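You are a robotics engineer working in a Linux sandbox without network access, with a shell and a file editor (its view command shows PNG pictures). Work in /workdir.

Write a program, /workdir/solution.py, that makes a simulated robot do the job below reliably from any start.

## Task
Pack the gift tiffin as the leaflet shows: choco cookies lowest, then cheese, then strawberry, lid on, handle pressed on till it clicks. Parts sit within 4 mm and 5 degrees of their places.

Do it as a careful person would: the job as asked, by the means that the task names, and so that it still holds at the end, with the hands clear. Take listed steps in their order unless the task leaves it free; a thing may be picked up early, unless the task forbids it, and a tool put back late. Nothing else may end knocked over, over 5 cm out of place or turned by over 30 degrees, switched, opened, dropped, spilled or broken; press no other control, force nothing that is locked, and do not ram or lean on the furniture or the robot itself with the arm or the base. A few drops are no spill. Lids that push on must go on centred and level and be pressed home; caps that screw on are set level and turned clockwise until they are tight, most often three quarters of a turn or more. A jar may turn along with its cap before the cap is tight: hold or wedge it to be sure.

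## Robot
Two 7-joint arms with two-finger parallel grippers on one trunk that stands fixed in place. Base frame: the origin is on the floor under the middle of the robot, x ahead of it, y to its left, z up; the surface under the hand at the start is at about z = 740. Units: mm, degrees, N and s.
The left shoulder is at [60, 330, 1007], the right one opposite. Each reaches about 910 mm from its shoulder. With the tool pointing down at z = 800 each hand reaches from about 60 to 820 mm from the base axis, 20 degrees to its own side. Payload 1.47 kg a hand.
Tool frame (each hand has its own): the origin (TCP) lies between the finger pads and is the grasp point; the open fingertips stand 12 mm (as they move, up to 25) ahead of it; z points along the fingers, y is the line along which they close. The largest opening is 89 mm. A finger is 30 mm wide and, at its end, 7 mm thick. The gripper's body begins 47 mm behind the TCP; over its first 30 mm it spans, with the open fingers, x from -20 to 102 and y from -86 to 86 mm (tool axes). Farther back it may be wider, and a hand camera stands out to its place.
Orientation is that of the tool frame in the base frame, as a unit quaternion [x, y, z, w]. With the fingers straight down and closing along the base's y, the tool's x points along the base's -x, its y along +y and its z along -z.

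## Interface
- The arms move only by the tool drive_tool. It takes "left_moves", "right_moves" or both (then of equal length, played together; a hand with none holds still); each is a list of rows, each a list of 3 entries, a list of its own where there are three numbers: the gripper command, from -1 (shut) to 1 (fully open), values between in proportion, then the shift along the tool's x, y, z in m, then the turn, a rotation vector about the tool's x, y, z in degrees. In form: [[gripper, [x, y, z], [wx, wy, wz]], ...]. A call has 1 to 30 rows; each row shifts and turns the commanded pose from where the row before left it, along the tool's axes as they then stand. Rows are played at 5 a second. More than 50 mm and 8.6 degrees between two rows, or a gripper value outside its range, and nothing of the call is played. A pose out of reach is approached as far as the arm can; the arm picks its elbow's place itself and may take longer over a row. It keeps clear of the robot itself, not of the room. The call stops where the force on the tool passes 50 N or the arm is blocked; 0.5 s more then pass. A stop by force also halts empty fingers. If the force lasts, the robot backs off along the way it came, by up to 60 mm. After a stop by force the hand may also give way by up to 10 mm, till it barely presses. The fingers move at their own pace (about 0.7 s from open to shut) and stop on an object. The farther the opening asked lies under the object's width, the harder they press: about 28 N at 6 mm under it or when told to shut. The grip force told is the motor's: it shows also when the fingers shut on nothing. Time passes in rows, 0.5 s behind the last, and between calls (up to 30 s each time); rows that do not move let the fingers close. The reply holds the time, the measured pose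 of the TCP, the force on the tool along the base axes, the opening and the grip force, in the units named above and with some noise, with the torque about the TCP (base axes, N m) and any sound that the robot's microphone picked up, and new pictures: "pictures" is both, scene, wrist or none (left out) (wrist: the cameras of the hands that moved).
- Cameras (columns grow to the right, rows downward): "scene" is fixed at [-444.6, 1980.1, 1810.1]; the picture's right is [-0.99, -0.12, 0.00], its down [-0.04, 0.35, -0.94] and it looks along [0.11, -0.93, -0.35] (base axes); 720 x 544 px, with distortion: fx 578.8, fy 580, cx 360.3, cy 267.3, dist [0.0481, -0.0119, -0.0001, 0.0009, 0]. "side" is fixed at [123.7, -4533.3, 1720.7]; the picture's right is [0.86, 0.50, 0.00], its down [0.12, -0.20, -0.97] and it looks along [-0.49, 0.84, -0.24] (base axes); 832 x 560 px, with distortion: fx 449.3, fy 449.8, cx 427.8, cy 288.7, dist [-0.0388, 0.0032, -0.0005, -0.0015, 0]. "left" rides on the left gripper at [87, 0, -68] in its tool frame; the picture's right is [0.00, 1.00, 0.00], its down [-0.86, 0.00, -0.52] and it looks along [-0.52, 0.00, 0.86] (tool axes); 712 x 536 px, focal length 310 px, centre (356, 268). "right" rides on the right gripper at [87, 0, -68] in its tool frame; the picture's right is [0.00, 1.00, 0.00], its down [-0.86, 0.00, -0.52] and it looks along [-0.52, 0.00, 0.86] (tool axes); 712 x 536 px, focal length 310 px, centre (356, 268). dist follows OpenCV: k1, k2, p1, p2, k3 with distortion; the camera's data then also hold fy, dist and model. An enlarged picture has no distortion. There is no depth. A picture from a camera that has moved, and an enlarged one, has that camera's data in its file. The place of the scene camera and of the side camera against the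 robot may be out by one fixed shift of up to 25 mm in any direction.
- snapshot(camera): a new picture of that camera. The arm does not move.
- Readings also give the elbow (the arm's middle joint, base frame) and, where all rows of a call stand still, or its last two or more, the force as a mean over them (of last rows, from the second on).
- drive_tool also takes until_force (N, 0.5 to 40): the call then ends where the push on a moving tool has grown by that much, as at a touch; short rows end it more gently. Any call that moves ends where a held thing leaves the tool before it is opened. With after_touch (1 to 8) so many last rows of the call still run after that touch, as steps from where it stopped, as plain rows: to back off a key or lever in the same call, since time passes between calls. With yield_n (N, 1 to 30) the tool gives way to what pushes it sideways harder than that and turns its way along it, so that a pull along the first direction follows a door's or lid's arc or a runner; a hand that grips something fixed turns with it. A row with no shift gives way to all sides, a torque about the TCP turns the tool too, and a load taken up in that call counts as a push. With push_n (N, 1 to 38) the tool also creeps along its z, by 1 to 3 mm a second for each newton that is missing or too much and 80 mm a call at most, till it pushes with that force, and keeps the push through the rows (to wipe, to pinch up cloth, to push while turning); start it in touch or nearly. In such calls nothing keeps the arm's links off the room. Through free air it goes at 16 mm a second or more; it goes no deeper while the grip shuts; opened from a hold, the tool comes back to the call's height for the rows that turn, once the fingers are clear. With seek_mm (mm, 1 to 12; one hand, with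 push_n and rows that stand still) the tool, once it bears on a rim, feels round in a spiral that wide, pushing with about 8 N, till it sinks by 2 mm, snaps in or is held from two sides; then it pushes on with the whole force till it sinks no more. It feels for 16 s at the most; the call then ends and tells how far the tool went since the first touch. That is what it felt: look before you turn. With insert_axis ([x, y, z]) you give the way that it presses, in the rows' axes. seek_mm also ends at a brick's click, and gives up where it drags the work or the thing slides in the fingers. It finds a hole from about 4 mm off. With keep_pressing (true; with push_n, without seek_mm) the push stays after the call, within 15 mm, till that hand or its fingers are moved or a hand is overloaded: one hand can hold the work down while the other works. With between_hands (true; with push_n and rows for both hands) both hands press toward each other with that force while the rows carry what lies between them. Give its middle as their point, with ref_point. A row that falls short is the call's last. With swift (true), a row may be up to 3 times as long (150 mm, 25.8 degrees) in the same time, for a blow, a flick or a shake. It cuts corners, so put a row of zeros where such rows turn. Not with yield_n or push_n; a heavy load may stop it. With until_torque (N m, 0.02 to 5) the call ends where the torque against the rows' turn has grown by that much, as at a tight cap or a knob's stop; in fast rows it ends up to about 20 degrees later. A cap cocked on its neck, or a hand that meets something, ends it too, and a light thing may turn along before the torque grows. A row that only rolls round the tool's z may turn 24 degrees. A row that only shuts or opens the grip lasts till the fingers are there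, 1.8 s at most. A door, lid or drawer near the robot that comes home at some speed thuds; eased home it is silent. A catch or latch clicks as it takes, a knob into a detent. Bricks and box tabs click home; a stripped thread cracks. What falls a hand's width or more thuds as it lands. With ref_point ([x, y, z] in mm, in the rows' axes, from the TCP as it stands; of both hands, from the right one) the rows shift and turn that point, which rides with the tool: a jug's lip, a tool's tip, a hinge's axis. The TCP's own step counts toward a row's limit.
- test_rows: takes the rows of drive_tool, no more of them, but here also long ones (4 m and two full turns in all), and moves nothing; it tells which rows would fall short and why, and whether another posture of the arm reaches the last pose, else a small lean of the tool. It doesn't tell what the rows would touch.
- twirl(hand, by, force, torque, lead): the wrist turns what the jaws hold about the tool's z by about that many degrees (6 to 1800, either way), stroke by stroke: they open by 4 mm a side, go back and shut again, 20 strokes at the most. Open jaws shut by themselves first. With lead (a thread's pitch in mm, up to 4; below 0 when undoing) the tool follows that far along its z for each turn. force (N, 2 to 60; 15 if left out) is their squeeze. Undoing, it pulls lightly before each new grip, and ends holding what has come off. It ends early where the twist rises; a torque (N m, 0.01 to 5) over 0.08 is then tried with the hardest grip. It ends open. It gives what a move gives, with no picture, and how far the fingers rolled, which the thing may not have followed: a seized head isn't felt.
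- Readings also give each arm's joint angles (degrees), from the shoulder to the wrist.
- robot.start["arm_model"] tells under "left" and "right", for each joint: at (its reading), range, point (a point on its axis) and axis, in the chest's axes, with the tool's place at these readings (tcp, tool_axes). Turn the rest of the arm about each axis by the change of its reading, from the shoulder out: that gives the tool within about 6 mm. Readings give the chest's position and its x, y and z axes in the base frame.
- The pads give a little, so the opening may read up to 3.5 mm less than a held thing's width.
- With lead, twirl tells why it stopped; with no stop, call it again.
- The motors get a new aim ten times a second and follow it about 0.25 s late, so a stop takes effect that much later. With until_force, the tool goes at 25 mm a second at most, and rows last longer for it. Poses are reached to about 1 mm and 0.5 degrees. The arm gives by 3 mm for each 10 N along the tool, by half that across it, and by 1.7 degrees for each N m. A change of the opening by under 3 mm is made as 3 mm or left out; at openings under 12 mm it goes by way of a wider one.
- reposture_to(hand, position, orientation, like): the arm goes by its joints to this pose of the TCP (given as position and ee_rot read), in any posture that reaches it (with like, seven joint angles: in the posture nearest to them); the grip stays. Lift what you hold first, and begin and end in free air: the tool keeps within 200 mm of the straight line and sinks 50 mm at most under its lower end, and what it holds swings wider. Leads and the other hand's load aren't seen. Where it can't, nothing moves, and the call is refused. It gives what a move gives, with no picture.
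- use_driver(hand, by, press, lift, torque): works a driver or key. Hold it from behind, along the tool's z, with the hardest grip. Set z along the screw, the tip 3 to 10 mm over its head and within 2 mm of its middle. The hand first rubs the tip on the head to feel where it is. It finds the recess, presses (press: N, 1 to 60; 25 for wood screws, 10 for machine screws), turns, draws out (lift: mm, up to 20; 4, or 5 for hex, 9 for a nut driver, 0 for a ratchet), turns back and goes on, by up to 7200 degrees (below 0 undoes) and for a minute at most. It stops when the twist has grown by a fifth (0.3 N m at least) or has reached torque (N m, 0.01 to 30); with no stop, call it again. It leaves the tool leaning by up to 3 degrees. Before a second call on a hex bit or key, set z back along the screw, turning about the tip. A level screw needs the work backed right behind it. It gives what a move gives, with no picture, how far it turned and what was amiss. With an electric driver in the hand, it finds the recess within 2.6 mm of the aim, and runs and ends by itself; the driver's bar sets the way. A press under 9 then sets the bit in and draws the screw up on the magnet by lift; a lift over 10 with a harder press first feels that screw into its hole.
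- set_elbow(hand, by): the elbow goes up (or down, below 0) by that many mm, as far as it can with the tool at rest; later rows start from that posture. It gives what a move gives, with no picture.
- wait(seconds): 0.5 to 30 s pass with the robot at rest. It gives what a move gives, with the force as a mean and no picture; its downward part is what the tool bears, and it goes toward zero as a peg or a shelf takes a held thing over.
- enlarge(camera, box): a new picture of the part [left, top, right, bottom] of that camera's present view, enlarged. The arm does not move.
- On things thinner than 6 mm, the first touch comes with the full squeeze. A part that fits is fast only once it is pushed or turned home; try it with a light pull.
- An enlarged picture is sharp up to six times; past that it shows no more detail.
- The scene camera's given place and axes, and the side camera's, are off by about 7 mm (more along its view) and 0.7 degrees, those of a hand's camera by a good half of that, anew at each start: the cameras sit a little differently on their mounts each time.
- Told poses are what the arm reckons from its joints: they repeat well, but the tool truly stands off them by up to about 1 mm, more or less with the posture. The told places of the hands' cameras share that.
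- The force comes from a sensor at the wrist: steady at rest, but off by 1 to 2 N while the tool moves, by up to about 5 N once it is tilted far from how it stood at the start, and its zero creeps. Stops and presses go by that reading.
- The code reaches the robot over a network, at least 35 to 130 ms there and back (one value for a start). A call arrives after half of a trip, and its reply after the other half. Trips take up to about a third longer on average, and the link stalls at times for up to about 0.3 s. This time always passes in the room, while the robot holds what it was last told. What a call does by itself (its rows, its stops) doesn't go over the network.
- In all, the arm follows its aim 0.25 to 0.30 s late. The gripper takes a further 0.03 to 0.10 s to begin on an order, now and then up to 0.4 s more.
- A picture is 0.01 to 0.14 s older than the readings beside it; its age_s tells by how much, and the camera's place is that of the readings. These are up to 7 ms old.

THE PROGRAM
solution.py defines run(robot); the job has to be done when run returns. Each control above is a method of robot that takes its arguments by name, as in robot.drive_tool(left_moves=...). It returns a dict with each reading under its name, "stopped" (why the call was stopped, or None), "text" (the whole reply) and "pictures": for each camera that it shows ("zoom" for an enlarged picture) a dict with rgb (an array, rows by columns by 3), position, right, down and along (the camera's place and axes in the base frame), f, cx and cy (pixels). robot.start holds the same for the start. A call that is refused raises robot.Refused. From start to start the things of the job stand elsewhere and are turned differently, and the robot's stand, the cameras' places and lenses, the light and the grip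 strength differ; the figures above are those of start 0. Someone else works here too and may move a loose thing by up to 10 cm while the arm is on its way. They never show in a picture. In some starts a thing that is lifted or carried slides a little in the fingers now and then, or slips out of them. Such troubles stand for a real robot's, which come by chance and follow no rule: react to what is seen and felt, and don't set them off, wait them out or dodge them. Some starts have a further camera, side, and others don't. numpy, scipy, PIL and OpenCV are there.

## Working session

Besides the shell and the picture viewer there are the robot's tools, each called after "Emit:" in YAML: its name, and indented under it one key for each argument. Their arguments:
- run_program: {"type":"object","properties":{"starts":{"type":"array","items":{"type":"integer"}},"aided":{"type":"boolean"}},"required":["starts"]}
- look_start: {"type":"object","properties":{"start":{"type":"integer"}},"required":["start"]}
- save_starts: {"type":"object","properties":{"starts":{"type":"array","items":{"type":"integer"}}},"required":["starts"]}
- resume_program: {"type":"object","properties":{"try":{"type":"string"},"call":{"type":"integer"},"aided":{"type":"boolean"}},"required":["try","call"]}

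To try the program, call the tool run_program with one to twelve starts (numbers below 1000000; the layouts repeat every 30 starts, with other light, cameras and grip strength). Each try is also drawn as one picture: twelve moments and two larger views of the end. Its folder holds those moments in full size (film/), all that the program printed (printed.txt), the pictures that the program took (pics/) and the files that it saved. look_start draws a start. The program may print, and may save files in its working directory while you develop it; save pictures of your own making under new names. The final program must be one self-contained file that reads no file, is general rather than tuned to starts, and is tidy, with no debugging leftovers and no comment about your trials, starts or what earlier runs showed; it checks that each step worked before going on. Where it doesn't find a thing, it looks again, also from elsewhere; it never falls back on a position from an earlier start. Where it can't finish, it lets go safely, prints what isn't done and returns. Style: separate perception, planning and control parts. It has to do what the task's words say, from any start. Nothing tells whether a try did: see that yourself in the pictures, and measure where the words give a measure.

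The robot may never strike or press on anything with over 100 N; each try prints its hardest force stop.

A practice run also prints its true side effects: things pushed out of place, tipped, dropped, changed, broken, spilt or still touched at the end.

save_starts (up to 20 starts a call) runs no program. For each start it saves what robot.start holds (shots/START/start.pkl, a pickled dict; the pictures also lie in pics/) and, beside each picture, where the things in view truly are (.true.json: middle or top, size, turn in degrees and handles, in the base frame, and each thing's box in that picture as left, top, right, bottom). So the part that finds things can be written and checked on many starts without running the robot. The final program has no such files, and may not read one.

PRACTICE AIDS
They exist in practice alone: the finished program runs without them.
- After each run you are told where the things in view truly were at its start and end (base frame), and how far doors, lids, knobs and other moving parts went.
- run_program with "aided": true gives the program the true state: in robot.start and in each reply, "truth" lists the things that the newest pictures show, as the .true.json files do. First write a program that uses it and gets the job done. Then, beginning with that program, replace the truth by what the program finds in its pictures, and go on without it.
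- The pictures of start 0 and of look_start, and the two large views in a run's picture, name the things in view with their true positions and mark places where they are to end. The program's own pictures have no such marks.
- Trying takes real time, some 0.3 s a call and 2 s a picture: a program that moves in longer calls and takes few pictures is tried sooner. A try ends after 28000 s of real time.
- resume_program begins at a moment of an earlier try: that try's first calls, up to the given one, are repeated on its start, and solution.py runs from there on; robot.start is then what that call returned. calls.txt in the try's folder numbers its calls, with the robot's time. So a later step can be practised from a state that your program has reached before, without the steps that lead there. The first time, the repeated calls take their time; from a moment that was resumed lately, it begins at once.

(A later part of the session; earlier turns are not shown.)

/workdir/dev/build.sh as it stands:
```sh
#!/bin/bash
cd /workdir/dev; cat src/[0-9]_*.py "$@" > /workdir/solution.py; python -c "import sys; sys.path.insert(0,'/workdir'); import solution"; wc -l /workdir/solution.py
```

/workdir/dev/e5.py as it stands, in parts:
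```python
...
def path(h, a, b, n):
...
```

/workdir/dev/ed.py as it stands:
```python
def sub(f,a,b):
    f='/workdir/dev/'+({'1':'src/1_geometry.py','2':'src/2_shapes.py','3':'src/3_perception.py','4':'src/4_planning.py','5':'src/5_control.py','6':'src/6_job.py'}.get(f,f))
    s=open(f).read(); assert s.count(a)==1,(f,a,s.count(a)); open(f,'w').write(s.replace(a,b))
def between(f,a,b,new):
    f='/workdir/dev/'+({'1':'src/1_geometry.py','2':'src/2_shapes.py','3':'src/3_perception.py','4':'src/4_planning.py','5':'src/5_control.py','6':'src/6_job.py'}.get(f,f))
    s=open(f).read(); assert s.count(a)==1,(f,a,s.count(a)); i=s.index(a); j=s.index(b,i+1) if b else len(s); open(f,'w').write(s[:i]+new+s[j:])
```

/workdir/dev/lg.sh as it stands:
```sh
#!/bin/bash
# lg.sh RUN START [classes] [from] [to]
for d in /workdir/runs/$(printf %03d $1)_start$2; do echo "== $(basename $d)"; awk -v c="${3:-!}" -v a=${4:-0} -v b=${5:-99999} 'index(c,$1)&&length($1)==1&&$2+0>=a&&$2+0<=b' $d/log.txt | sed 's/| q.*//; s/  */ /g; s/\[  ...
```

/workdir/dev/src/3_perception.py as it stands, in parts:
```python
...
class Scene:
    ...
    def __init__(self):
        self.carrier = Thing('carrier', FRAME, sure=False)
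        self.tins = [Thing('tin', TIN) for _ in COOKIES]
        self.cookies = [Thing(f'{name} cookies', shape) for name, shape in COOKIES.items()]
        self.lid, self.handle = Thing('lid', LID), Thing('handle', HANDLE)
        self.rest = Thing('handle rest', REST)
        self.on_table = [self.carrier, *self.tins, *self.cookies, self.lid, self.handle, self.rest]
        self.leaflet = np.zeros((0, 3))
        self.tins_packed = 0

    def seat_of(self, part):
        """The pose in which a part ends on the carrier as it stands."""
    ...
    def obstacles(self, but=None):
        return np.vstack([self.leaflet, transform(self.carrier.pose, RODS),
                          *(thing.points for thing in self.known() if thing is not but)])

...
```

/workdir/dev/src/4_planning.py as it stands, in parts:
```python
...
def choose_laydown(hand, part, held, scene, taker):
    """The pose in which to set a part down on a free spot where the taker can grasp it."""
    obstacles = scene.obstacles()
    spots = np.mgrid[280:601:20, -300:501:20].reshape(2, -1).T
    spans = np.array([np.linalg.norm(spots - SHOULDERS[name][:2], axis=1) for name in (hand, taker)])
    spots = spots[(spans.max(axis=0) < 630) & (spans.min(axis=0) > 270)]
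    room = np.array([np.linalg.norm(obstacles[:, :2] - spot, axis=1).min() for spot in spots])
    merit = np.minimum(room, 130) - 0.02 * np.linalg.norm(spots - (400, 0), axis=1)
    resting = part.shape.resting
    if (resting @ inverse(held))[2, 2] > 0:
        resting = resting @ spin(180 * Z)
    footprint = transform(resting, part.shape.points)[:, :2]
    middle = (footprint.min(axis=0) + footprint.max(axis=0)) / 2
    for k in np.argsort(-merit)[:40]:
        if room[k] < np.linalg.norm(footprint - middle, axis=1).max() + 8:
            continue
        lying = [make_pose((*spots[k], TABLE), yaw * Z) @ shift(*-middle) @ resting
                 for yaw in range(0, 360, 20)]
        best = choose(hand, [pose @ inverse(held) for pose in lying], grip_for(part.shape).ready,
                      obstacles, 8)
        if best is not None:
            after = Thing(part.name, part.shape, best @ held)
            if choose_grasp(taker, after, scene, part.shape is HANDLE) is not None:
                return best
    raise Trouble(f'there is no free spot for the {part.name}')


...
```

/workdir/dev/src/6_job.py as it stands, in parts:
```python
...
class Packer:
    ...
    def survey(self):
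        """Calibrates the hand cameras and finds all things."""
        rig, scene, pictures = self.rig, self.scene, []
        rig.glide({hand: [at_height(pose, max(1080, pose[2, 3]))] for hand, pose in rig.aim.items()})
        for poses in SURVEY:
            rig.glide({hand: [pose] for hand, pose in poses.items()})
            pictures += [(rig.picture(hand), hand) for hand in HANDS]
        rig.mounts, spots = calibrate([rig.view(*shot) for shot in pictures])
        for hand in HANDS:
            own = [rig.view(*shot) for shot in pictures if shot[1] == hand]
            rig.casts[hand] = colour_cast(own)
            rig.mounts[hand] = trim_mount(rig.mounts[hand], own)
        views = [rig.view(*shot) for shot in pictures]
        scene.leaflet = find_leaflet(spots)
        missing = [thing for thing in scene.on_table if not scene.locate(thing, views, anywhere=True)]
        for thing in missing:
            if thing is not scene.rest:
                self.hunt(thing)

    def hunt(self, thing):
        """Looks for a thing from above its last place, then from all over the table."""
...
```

View /tmp/a.png

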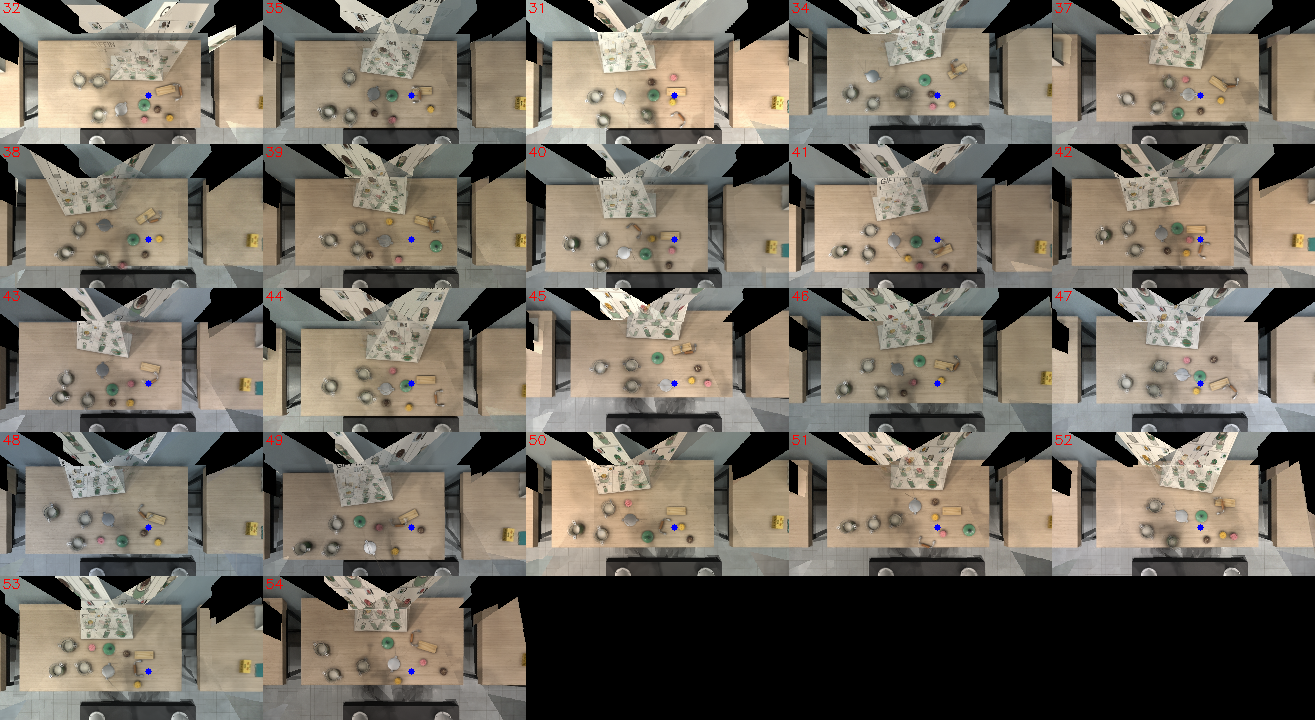

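```bash
cd /workdir/dev; cat > /tmp/e.py <<'E'
import sys; sys.path.insert(0,'/workdir/dev')
from ed import *
sub('3','''        self.tins_packed = 0

''','''        self.table = None    # two corners of the part of its top that things were seen to stand on
        self.tins_packed = 0

''')
sub('6','''            if thing is not scene.rest:
                self.hunt(thing)
''','''            if thing is not scene.rest:
                self.hunt(thing)
        scene.table = np.percentile(scene.obstacles()[:, :2], (0, 100), axis=0)
''')
sub('4','''    merit = np.minimum(room, 130) - 0.02 * np.linalg.norm(spots - (400, 0), axis=1)''','''    room = np.c_[room, spots - scene.table[0], scene.table[1] - spots].min(axis=1)
    merit = np.minimum(room, 130) - 0.02 * np.linalg.norm(spots - (450, 0), axis=1)''')
sub('4',"np.mgrid[280:601:20, -300:501:20]","np.mgrid[280:681:20, -400:701:20]")
E
python3 /tmp/e.py; ./build.sh rec.py; rm -rf ../runs/009* ../runs/010* ../runs/011*
```

```text
1632 /workdir/solution.py
```

Emit:
run_program:
  starts: [45,55,56,57,58,59,60,61,62,63,64,66]
  aided: true

```text
start 45: the program ran to its end; ended at 589 s after 273 calls; force stops 0; side effects: none; picture: runs/017_start45/film.png
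truly, at the start (base frame, mm): tiffin carrier frame middle [427.0, -16.0, 820.0], turned -91.0 degrees; enamel tin middle [424.0, 266.0, 762.0], turned -76.0 degrees; choco cookie stack middle [559.0, -268.0, 754.0], turned 155.0 degrees; enamel tin middle [583.0, 274.0, 762.0], turned -101.0 degrees; cheese cookie stack middle [466.0, -221.0, 754.0], turned 12.0 degrees; enamel tin middle [564.0, 511.0, 762.0], turned 104.0 degrees; strawberry cookie stack middle [446.0, -344.0, 754.0], turned 91.0 degrees; enamel lid middle [642.0, 51.0, 756.0], turned 90.0 degrees; carrying handle middle [709.0, -192.0, 754.0], turned -82.0 degrees
truly, at the end (base frame, mm): tiffin carrier frame middle [426.0, -16.0, 820.0], turned -92.0 degrees; enamel tin middle [426.0, -16.0, 809.0], turned -93.0 degrees; choco cookie stack middle [425.0, -15.0, 766.0], turned -154.0 degrees; enamel tin middle [426.0, -16.0, 767.0], turned 87.0 degrees; cheese cookie stack middle [426.0, -16.0, 808.0], turned 4.0 degrees; enamel tin middle [426.0, -16.0, 851.0], turned -93.0 degrees; strawberry cookie stack middle [426.0, -15.0, 850.0], turned 160.0 degrees; enamel lid middle [425.0, -17.0, 884.0], turned 17.0 degrees; carrying handle middle [426.0, -16.0, 921.0], turned 87.0 degrees
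The tiffin is packed and its handle has clicked.
cpu 37

start 55: the program ran to its end; ended at 689 s after 328 calls; force stops 0; side effects: none; picture: runs/017_start55/film.png
truly, at the start (base frame, mm): tiffin carrier frame middle [574.0, 253.0, 820.0], turned -180.0 degrees; enamel tin middle [462.0, 428.0, 762.0], turned 13.0 degrees; choco cookie stack middle [474.0, -69.0, 754.0], turned 160.0 degrees; enamel tin middle [627.0, 404.0, 762.0], turned 102.0 degrees; cheese cookie stack middle [396.0, 36.0, 754.0], turned -53.0 degrees; enamel tin middle [541.0, 684.0, 762.0], turned -176.0 degrees; strawberry cookie stack middle [419.0, 232.0, 754.0], turned 61.0 degrees; enamel lid middle [573.0, 87.0, 756.0], turned 162.0 degrees; carrying handle middle [703.0, -142.0, 760.0], turned -27.0 degrees; handle rest middle [685.0, -116.0, 752.0], turned -104.0 degrees
truly, at the end (base frame, mm): tiffin carrier frame middle [574.0, 253.0, 820.0], turned -179.0 degrees; enamel tin middle [574.0, 253.0, 767.0], turned 1.0 degrees; choco cookie stack middle [573.0, 253.0, 766.0], turned 169.0 degrees; enamel tin middle [574.0, 253.0, 809.0], turned -179.0 degrees; cheese cookie stack middle [574.0, 253.0, 808.0], turned -47.0 degrees; enamel tin middle [574.0, 253.0, 851.0], turned -180.0 degrees; strawberry cookie stack middle [573.0, 253.0, 850.0], turned 1.0 degrees; enamel lid middle [575.0, 253.0, 884.0], turned -179.0 degrees; carrying handle middle [538.0, -54.0, 773.0], turned 75.0 degrees
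Not packed: handle. Stopped as the handle had moved.
cpu 58

start 56: the program ran to its end; ended at 523 s after 254 calls; force stops 0; side effects: none; picture: runs/017_start56/film.png
truly, at the start (base frame, mm): tiffin carrier frame middle [556.0, 244.0, 820.0], turned -37.0 degrees; enamel tin middle [499.0, 502.0, 762.0], turned -59.0 degrees; choco cookie stack middle [340.0, -59.0, 754.0], turned 104.0 degrees; enamel tin middle [379.0, 222.0, 762.0], turned 105.0 degrees; cheese cookie stack middle [442.0, -256.0, 754.0], turned 56.0 degrees; enamel tin middle [642.0, 706.0, 762.0], turned -166.0 degrees; strawberry cookie stack middle [458.0, 65.0, 754.0], turned 42.0 degrees; enamel lid middle [566.0, 83.0, 756.0], turned 92.0 degrees; carrying handle middle [662.0, -63.0, 748.0], turned 122.0 degrees; handle rest middle [570.0, -100.0, 752.0], turned -90.0 degrees; tiffin leaflet middle [797.0, 293.0, 873.0], turned -93.0 degrees
truly, at the end (base frame, mm): tiffin carrier frame middle [557.0, 243.0, 820.0], turned -38.0 degrees; enamel tin middle [558.0, 242.0, 809.0], turned -38.0 degrees; choco cookie stack middle [557.0, 241.0, 766.0], turned 139.0 degrees; enamel tin middle [557.0, 242.0, 767.0], turned 142.0 degrees; cheese cookie stack middle [556.0, 242.0, 808.0], turned 113.0 degrees; enamel tin middle [558.0, 242.0, 851.0], turned 142.0 degrees; strawberry cookie stack middle [557.0, 242.0, 850.0], turned 41.0 degrees; enamel lid middle [557.0, 242.0, 884.0], turned 111.0 degrees; carrying handle middle [557.0, 243.0, 921.0], turned 142.0 degrees
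The tiffin is packed and its handle has clicked.
cpu 33

start 57: the program ran to its end; ended at 558 s after 280 calls; force stops 0; side effects: none; picture: runs/017_start57/film.png
truly, at the start (base frame, mm): tiffin carrier frame middle [479.0, 55.0, 820.0], turned -49.0 degrees; enamel tin middle [282.0, 213.0, 762.0], turned -103.0 degrees; choco cookie stack middle [359.0, -94.0, 754.0], turned 29.0 degrees; enamel tin middle [342.0, 388.0, 762.0], turned 12.0 degrees; cheese cookie stack middle [318.0, -335.0, 754.0], turned -13.0 degrees; enamel tin middle [400.0, 558.0, 762.0], turned -137.0 degrees; strawberry cookie stack middle [323.0, 71.0, 754.0], turned 68.0 degrees; enamel lid middle [220.0, -193.0, 756.0], turned 71.0 degrees; carrying handle middle [542.0, -294.0, 760.0], turned -172.0 degrees; handle rest middle [513.0, -277.0, 752.0], turned -90.0 degrees; tiffin leaflet middle [725.0, 195.0, 873.0], turned -81.0 degrees
truly, at the end (base frame, mm): tiffin carrier frame middle [479.0, 54.0, 820.0], turned -49.0 degrees; enamel tin middle [479.0, 53.0, 809.0], turned -49.0 degrees; choco cookie stack middle [479.0, 54.0, 766.0], turned 57.0 degrees; enamel tin middle [480.0, 54.0, 767.0], turned -49.0 degrees; cheese cookie stack middle [479.0, 52.0, 808.0], turned 82.0 degrees; enamel tin middle [479.0, 53.0, 851.0], turned 131.0 degrees; strawberry cookie stack middle [479.0, 53.0, 850.0], turned 72.0 degrees; enamel lid middle [479.0, 52.0, 884.0], turned 103.0 degrees; carrying handle middle [479.0, 54.0, 921.0], turned 131.0 degrees; handle rest middle [513.0, -277.0, 752.0], turned -90.0 degrees
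The tiffin is packed and its handle has clicked.
cpu 34

start 58: the program ran to its end; ended at 497 s after 247 calls; force stops 0; side effects: none; picture: runs/017_start58/film.png
truly, at the start (base frame, mm): tiffin carrier frame middle [420.0, 217.0, 820.0], turned -20.0 degrees; enamel tin middle [301.0, 402.0, 762.0], turned 72.0 degrees; choco cookie stack middle [280.0, -139.0, 754.0], turned 169.0 degrees; enamel tin middle [497.0, 403.0, 762.0], turned 121.0 degrees; cheese cookie stack middle [283.0, 118.0, 754.0], turned -24.0 degrees; enamel tin middle [486.0, 640.0, 762.0], turned 97.0 degrees; strawberry cookie stack middle [302.0, 36.0, 754.0], turned 169.0 degrees; enamel lid middle [522.0, 32.0, 756.0], turned -44.0 degrees; carrying handle middle [362.0, -69.0, 748.0], turned 176.0 degrees; handle rest middle [470.0, -150.0, 752.0], turned -90.0 degrees; tiffin leaflet middle [721.0, 228.0, 873.0], turned -85.0 degrees
truly, at the end (base frame, mm): tiffin carrier frame middle [420.0, 215.0, 820.0], turned -22.0 degrees; enamel tin middle [421.0, 214.0, 809.0], turned -22.0 degrees; choco cookie stack middle [420.0, 214.0, 766.0], turned -91.0 degrees; enamel tin middle [421.0, 215.0, 767.0], turned 158.0 degrees; cheese cookie stack middle [420.0, 214.0, 808.0], turned 30.0 degrees; enamel tin middle [421.0, 215.0, 851.0], turned -22.0 degrees; strawberry cookie stack middle [420.0, 215.0, 850.0], turned -160.0 degrees; enamel lid middle [421.0, 214.0, 884.0], turned -33.0 degrees; carrying handle middle [420.0, 215.0, 921.0], turned 158.0 degrees
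The tiffin is packed and its handle has clicked.
cpu 32

start 59: the program ran to its end; ended at 558 s after 275 calls; force stops 0; side effects: none; picture: runs/017_start59/film.png
truly, at the start (base frame, mm): tiffin carrier frame middle [527.0, 110.0, 820.0], turned 87.0 degrees; enamel tin middle [344.0, 300.0, 762.0], turned -19.0 degrees; choco cookie stack middle [455.0, -209.0, 754.0], turned -113.0 degrees; enamel tin middle [577.0, 304.0, 762.0], turned -101.0 degrees; cheese cookie stack middle [323.0, -279.0, 754.0], turned -176.0 degrees; enamel tin middle [600.0, 546.0, 762.0], turned 41.0 degrees; strawberry cookie stack middle [320.0, 44.0, 754.0], turned 148.0 degrees; enamel lid middle [493.0, -42.0, 756.0], turned 58.0 degrees; carrying handle middle [657.0, -273.0, 754.0], turned 142.0 degrees; handle rest middle [613.0, -251.0, 752.0], turned -82.0 degrees; tiffin leaflet middle [767.0, 78.0, 873.0], turned -87.0 degrees
truly, at the end (base frame, mm): tiffin carrier frame middle [528.0, 109.0, 820.0], turned 86.0 degrees; enamel tin middle [528.0, 110.0, 809.0], turned -94.0 degrees; choco cookie stack middle [527.0, 111.0, 766.0], turned -129.0 degrees; enamel tin middle [528.0, 109.0, 767.0], turned 86.0 degrees; cheese cookie stack middle [528.0, 111.0, 808.0], turned -164.0 degrees; enamel tin middle [528.0, 109.0, 851.0], turned -94.0 degrees; strawberry cookie stack middle [528.0, 110.0, 850.0], turned 122.0 degrees; enamel lid middle [528.0, 109.0, 884.0], turned 94.0 degrees; carrying handle middle [528.0, 109.0, 921.0], turned 86.0 degrees
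The tiffin is packed and its handle has clicked.
cpu 34

start 60: the program ran to its end; ended at 310 s after 193 calls; force stops 0; side effects: none; picture: runs/017_start60/film.png
truly, at the start (base frame, mm): tiffin carrier frame middle [353.0, 150.0, 820.0], turned -178.0 degrees; enamel tin middle [490.0, 246.0, 762.0], turned 93.0 degrees; choco cookie stack middle [374.0, -258.0, 754.0], turned -168.0 degrees; enamel tin middle [558.0, 488.0, 762.0], turned 46.0 degrees; cheese cookie stack middle [367.0, -171.0, 754.0], turned 161.0 degrees; enamel tin middle [337.0, 336.0, 762.0], turned 41.0 degrees; strawberry cookie stack middle [561.0, -25.0, 754.0], turned -60.0 degrees; enamel lid middle [500.0, 93.0, 756.0], turned -177.0 degrees; carrying handle middle [508.0, -225.0, 756.0], turned -173.0 degrees; handle rest middle [541.0, -181.0, 752.0], turned -106.0 degrees; tiffin leaflet middle [759.0, 240.0, 873.0], turned -90.0 degrees
truly, at the end (base frame, mm): tiffin carrier frame middle [365.0, 145.0, 821.0], turned -177.0 degrees; enamel tin middle [365.0, 146.0, 767.0], turned -177.0 degrees; choco cookie stack middle [374.0, -258.0, 754.0], turned -168.0 degrees; enamel tin middle [558.0, 488.0, 762.0], turned 46.0 degrees; cheese cookie stack middle [367.0, -171.0, 754.0], turned 161.0 degrees; enamel tin middle [337.0, 336.0, 762.0], turned 41.0 degrees; strawberry cookie stack middle [561.0, -25.0, 754.0], turned -60.0 degrees; enamel lid middle [500.0, 93.0, 756.0], turned -177.0 degrees; carrying handle middle [508.0, -225.0, 756.0], turned -173.0 degrees
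Not packed: tin, choco cookies, tin, cheese cookies, tin, strawberry cookies, lid, handle. Stopped as the carrier could not be measured.
cpu 44

start 61: the program ran to its end; ended at 527 s after 255 calls; force stops 0; side effects: none; picture: runs/017_start61/film.png
truly, at the start (base frame, mm): tiffin carrier frame middle [436.0, 354.0, 820.0], turned 24.0 degrees; enamel tin middle [288.0, 139.0, 762.0], turned 45.0 degrees; choco cookie stack middle [545.0, 97.0, 754.0], turned 30.0 degrees; enamel tin middle [430.0, 544.0, 762.0], turned -64.0 degrees; cheese cookie stack middle [390.0, -72.0, 754.0], turned 65.0 degrees; enamel tin middle [247.0, 486.0, 762.0], turned -146.0 degrees; strawberry cookie stack middle [580.0, -80.0, 754.0], turned -25.0 degrees; enamel lid middle [441.0, 82.0, 756.0], turned 87.0 degrees; carrying handle middle [255.0, -120.0, 748.0], turned 40.0 degrees; handle rest middle [470.0, -100.0, 752.0], turned -90.0 degrees; tiffin leaflet middle [731.0, 280.0, 873.0], turned -86.0 degrees
truly, at the end (base frame, mm): tiffin carrier frame middle [438.0, 352.0, 820.0], turned 22.0 degrees; enamel tin middle [439.0, 351.0, 809.0], turned 22.0 degrees; choco cookie stack middle [439.0, 350.0, 766.0], turned 45.0 degrees; enamel tin middle [439.0, 351.0, 851.0], turned -158.0 degrees; cheese cookie stack middle [438.0, 351.0, 808.0], turned 63.0 degrees; enamel tin middle [439.0, 351.0, 767.0], turned -158.0 degrees; strawberry cookie stack middle [438.0, 351.0, 850.0], turned 16.0 degrees; enamel lid middle [440.0, 351.0, 884.0], turned 120.0 degrees; carrying handle middle [438.0, 352.0, 921.0], turned -158.0 degrees
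The tiffin is packed and its handle has clicked.
cpu 35

start 62: the program ran to its end; ended at 575 s after 275 calls; force stops 0; side effects: none; picture: runs/017_start62/film.png
truly, at the start (base frame, mm): tiffin carrier frame middle [330.0, 136.0, 820.0], turned 144.0 degrees; enamel tin middle [288.0, 320.0, 762.0], turned -57.0 degrees; choco cookie stack middle [331.0, -155.0, 754.0], turned 14.0 degrees; enamel tin middle [545.0, 323.0, 762.0], turned 85.0 degrees; cheese cookie stack middle [269.0, -250.0, 754.0], turned -39.0 degrees; enamel tin middle [554.0, 469.0, 762.0], turned 9.0 degrees; strawberry cookie stack middle [254.0, -51.0, 754.0], turned -65.0 degrees; enamel lid middle [362.0, -49.0, 756.0], turned 76.0 degrees; carrying handle middle [472.0, -314.0, 756.0], turned 10.0 degrees; handle rest middle [484.0, -220.0, 752.0], turned -76.0 degrees; tiffin leaflet middle [657.0, 11.0, 873.0], turned -91.0 degrees
truly, at the end (base frame, mm): tiffin carrier frame middle [331.0, 135.0, 820.0], turned 143.0 degrees; enamel tin middle [332.0, 135.0, 851.0], turned -37.0 degrees; choco cookie stack middle [332.0, 136.0, 766.0], turned 74.0 degrees; enamel tin middle [332.0, 135.0, 767.0], turned -36.0 degrees; enamel tin middle [332.0, 135.0, 809.0], turned -37.0 degrees; strawberry cookie stack middle [331.0, 136.0, 850.0], turned -38.0 degrees; enamel lid middle [331.0, 134.0, 884.0], turned 89.0 degrees; carrying handle middle [331.0, 136.0, 921.0], turned 143.0 degrees
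The tiffin is packed and its handle has clicked.
cpu 37

start 63: the program ran to its end; ended at 493 s after 243 calls; force stops 0; side effects: none; picture: runs/017_start63/film.png
truly, at the start (base frame, mm): tiffin carrier frame middle [463.0, 148.0, 820.0], turned -90.0 degrees; enamel tin middle [301.0, 222.0, 762.0], turned 104.0 degrees; choco cookie stack middle [290.0, 17.0, 754.0], turned -56.0 degrees; enamel tin middle [327.0, 412.0, 762.0], turned -4.0 degrees; cheese cookie stack middle [362.0, -146.0, 754.0], turned -114.0 degrees; enamel tin middle [512.0, 503.0, 762.0], turned 46.0 degrees; strawberry cookie stack middle [236.0, -117.0, 754.0], turned -38.0 degrees; enamel lid middle [503.0, -29.0, 756.0], turned 40.0 degrees; carrying handle middle [575.0, -215.0, 748.0], turned -112.0 degrees; handle rest middle [470.0, -200.0, 752.0], turned -90.0 degrees; tiffin leaflet middle [726.0, 121.0, 873.0], turned -82.0 degrees
truly, at the end (base frame, mm): tiffin carrier frame middle [464.0, 147.0, 820.0], turned -91.0 degrees; enamel tin middle [464.0, 146.0, 851.0], turned 88.0 degrees; choco cookie stack middle [464.0, 148.0, 766.0], turned -71.0 degrees; enamel tin middle [464.0, 147.0, 767.0], turned -91.0 degrees; cheese cookie stack middle [465.0, 148.0, 808.0], turned -119.0 degrees; enamel tin middle [465.0, 147.0, 809.0], turned -91.0 degrees; enamel lid middle [465.0, 146.0, 884.0], turned 30.0 degrees; carrying handle middle [464.0, 147.0, 921.0], turned 88.0 degrees
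The tiffin is packed and its handle has clicked.
cpu 32

start 64: the program ran to its end; ended at 509 s after 239 calls; force stops 0; side effects: none; picture: runs/017_start64/film.png
truly, at the start (base frame, mm): tiffin carrier frame middle [592.0, 434.0, 820.0], turned -108.0 degrees; enamel tin middle [464.0, 196.0, 762.0], turned -79.0 degrees; choco cookie stack middle [451.0, -34.0, 754.0], turned 1.0 degrees; enamel tin middle [377.0, 434.0, 762.0], turned 135.0 degrees; cheese cookie stack middle [370.0, -200.0, 754.0], turned 171.0 degrees; enamel tin middle [457.0, 597.0, 762.0], turned 171.0 degrees; strawberry cookie stack middle [356.0, -48.0, 754.0], turned 162.0 degrees; enamel lid middle [561.0, 17.0, 756.0], turned 39.0 degrees; carrying handle middle [659.0, -226.0, 759.0], turned -163.0 degrees; handle rest middle [632.0, -243.0, 752.0], turned -60.0 degrees
truly, at the end (base frame, mm): tiffin carrier frame middle [593.0, 434.0, 820.0], turned -108.0 degrees; enamel tin middle [593.0, 434.0, 809.0], turned 72.0 degrees; choco cookie stack middle [593.0, 433.0, 766.0], turned 67.0 degrees; enamel tin middle [593.0, 433.0, 767.0], turned -108.0 degrees; cheese cookie stack middle [594.0, 434.0, 808.0], turned -93.0 degrees; enamel tin middle [594.0, 434.0, 851.0], turned -108.0 degrees; strawberry cookie stack middle [594.0, 434.0, 850.0], turned -95.0 degrees; enamel lid middle [595.0, 434.0, 884.0], turned 98.0 degrees; carrying handle middle [593.0, 434.0, 921.0], turned -108.0 degrees
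The tiffin is packed and its handle has clicked.
cpu 32

start 66: the program ran to its end; ended at 941 s after 429 calls; force stops 0; side effects: none; picture: runs/017_start66/film.png
truly, at the start (base frame, mm): tiffin carrier frame middle [488.0, 104.0, 820.0], turned -93.0 degrees; enamel tin middle [339.0, 246.0, 762.0], turned -99.0 degrees; choco cookie stack middle [372.0, 107.0, 754.0], turned -172.0 degrees; enamel tin middle [607.0, 408.0, 762.0], turned -125.0 degrees; cheese cookie stack middle [345.0, -130.0, 754.0], turned -132.0 degrees; enamel tin middle [434.0, 549.0, 762.0], turned 129.0 degrees; strawberry cookie stack middle [517.0, 260.0, 754.0], turned -87.0 degrees; enamel lid middle [349.0, -9.0, 756.0], turned 8.0 degrees; carrying handle middle [464.0, -108.0, 748.0], turned 1.0 degrees; handle rest middle [570.0, -200.0, 752.0], turned -90.0 degrees
truly, at the end (base frame, mm): tiffin carrier frame middle [394.0, -202.0, 820.0], turned -169.0 degrees; enamel tin middle [395.0, -203.0, 809.0], turned -169.0 degrees; choco cookie stack middle [393.0, -201.0, 766.0], turned 55.0 degrees; enamel tin middle [394.0, -202.0, 767.0], turned 10.0 degrees; cheese cookie stack middle [398.0, -205.0, 808.0], turned 94.0 degrees; enamel tin middle [396.0, -202.0, 851.0], turned 11.0 degrees; strawberry cookie stack middle [411.0, -205.0, 850.0], turned 75.0 degrees; enamel lid middle [396.0, -203.0, 884.0], turned -29.0 degrees; carrying handle middle [394.0, -202.0, 921.0], turned 11.0 degrees
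Not packed: handle. Stopped as the handle could not be found.
cpu 112
```

```bash
cd /workdir/dev; ./lg.sh 17 '*' '!' | grep -v "heard: snap $\|held enamel tin 0.[7-9]\|True hunt\|True follow\|TROUBLE stopped in row" | cut -c1-130
```

```text
== 017_start45
! 166 TROUBLE the lid had moved
! 168 hunt lid
! 218 lay_down right
! 226 hunt handle
== 017_start55
! 120 t256 drive l n22 [556.4 437.2 966.4] e [-16.4 227.5 0.1] 3.0 F [-0.4 -0.2 -0.1] w 0.0 22.5 LEFT-TOOL heard: thud 
! 123 hunt tin
! 134 t284 drive l n8 [551.2 505.8 847.6] e [-0.2 -0.5 -5.] 0.2 F [-0.3 -0.1 -0.1] w 0.0 23.4 LEFT-TOOL 
! 137 hunt tin
! 194 t404 drive l n8 [571.9 87.2 853.1] e [-0.1 0.3 0.6] 0.1 F [-0.3 -0.3 -0.2] w 0.0 21.6 LEFT-TOOL 
! 197 hunt lid
! 208 t432 drive l n8 [573.3 89.4 836.8] e [0.3 0.6 -15.7] 0.3 F [-0.1 -0.4 -0.1] w 0.0 20.6 LEFT-TOOL 
! 211 hunt lid
! 222 t462 drive l n8 [571.7 88.8 852.7] e [-0.8 -0.3 0.2] 0.2 F [-0.4 -0.4 -0.2] w 0.0 21.3 LEFT-TOOL 
! 225 hunt lid
! 277 t563 drive r n30 [502.5 -122.2 1010.9] e [92.6 -33.6 -13.7] 66.7 F [-0.5 -0.7 0.7] w 0.0 22.8 LEFT-TOOL heard: thud 
! 279 hunt handle
! 289 locate handle False follow
! 289 TROUBLE the handle had moved
! 291 hunt handle
! 300 TROUBLE the handle had moved
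! 302 hunt handle
! 311 locate handle False follow
! 311 TROUBLE the handle had moved
! 313 hunt handle
! 324 locate handle False follow
! 324 TROUBLE the handle had moved
== 017_start56
! 118 t259 drive l n8 [652.4 664.3 851.6] e [0.8 0.5 -1.] 0.3 F [0. -0.3 0.2] w 0.0 20.8 LEFT-TOOL 
! 121 hunt tin
== 017_start57
! 174 held lid 0.99 0.99 vis 0.80 hue 0.08 slid [2.8 0. 1.7] [-1.4 -0.7 0.] ERR [-0.6 0.1 -0.6] yaw 0.0 tilt 1.2/2
! 228 TROUBLE the handle stopped 13 mm above the seat
! 259 push_home handle
== 017_start58
== 017_start59
! 162 TROUBLE the lid had moved
! 164 hunt lid
! 253 push_home handle
== 017_start60
! 36 TROUBLE the tin stopped 127 mm above the seat
! 49 TROUBLE the tin stopped 128 mm above the seat
! 63 TROUBLE the tin stopped 4 mm above the seat
! 77 TROUBLE the tin stopped 4 mm above the seat
! 79 t156 drive l n20 [364.2 101.8 898.1] e [0.2 0. -76.9] 0.2 F [-0.1 0.1 0.] w 0.0 22.1 LEFT-TOOL 
! 85 locate carrier False follow
! 85 hunt carrier
! 89 locate tin True refresh [558.5 492.3 740.] moved 5 ERR [0.5 4.3 0.5] yaw 0.4 tilt 0.0/0
! 91 locate carrier False follow
! 91 hunt carrier
! 97 locate carrier False follow
! 97 hunt carrier
! 103 locate carrier False follow
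! 103 hunt carrier
! 107 TROUBLE the carrier could not be measured
! 110 locate carrier False follow
! 110 hunt carrier
! 116 locate carrier False follow
! 116 hunt carrier
! 122 locate carrier False follow
! 122 hunt carrier
! 128 locate carrier False follow
! 128 hunt carrier
! 136 TROUBLE the carrier could not be measured
! 139 locate carrier False follow
! 139 hunt carrier
! 145 locate carrier False follow
! 145 hunt carrier
! 151 locate carrier False follow
! 151 hunt carrier
! 157 locate carrier False follow
! 157 hunt carrier
! 161 TROUBLE the carrier could not be measured
! 164 locate carrier False follow
! 164 hunt carrier
! 170 locate carrier False follow
! 170 hunt carrier
! 176 locate carrier False follow
! 176 hunt carrier
! 186 locate carrier False follow
! 186 hunt carrier
! 190 TROUBLE the carrier could not be measured
== 017_start61
! 23 TROUBLE the tin had moved
! 25 hunt tin
! 229 held carrying 0.77 0.77 vis 0.54 hue 0.64 slid [1.9 0.3 1.3] [6.3 0.8 -0.1] ERR [2.6 -0.4 -0.5] yaw -0.0 tilt 6.4/7
== 017_start62
! 73 t170 drive l n8 [560. 425.5 841.8] e [0.6 -0.5 -10.8] 0.1 F [-0.1 -0.1 0.] w 0.0 22.6 LEFT-TOOL 
! 76 hunt tin
! 153 TROUBLE the strawberry cookies had moved
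! 155 hunt strawberry cookies
! 189 t406 drive l n8 [362.7 -48.6 833.4] e [0.5 0.3 -19.1] 0.3 F [-0.3 -0.5 0.3] w 0.0 20.0 LEFT-TOOL 
! 192 hunt lid
== 017_start63
== 017_start64
== 017_start66
! 16 locate choco cookies False survey
! 16 hunt choco cookies
! 254 held carrying 0.97 0.87 vis 0.38 hue 0.49 slid [-8.6 0.2 -6.4] [-0.4 14. 0.5] ERR [-0.4 1.2 -0.] yaw -0.4 tilt 10.9/11
! 259 held carrying 0.70 0.70 vis 0.41 hue 0.97 slid [-2.8 -0. -5.3] [-5.4 21.1 0.7] ERR [-0.8 7.1 10.8] yaw 1.2 tilt 11.0/9
! 261 locate carrier False follow
! 261 hunt carrier
! 276 t578 drive r n21 [396.7 -240.3 1055.6] e [-3.3 299.7 -24.4] 102.7 F [0.4 0.6 -0.3] w 0.0 22.6 LEFT-TOOL 
! 278 hunt handle
! 311 TROUBLE the handle could not be found
! 312 hunt handle
! 348 TROUBLE the handle could not be found
! 349 hunt handle
! 387 TROUBLE the handle could not be found
! 388 hunt handle
! 426 TROUBLE the handle could not be found
```

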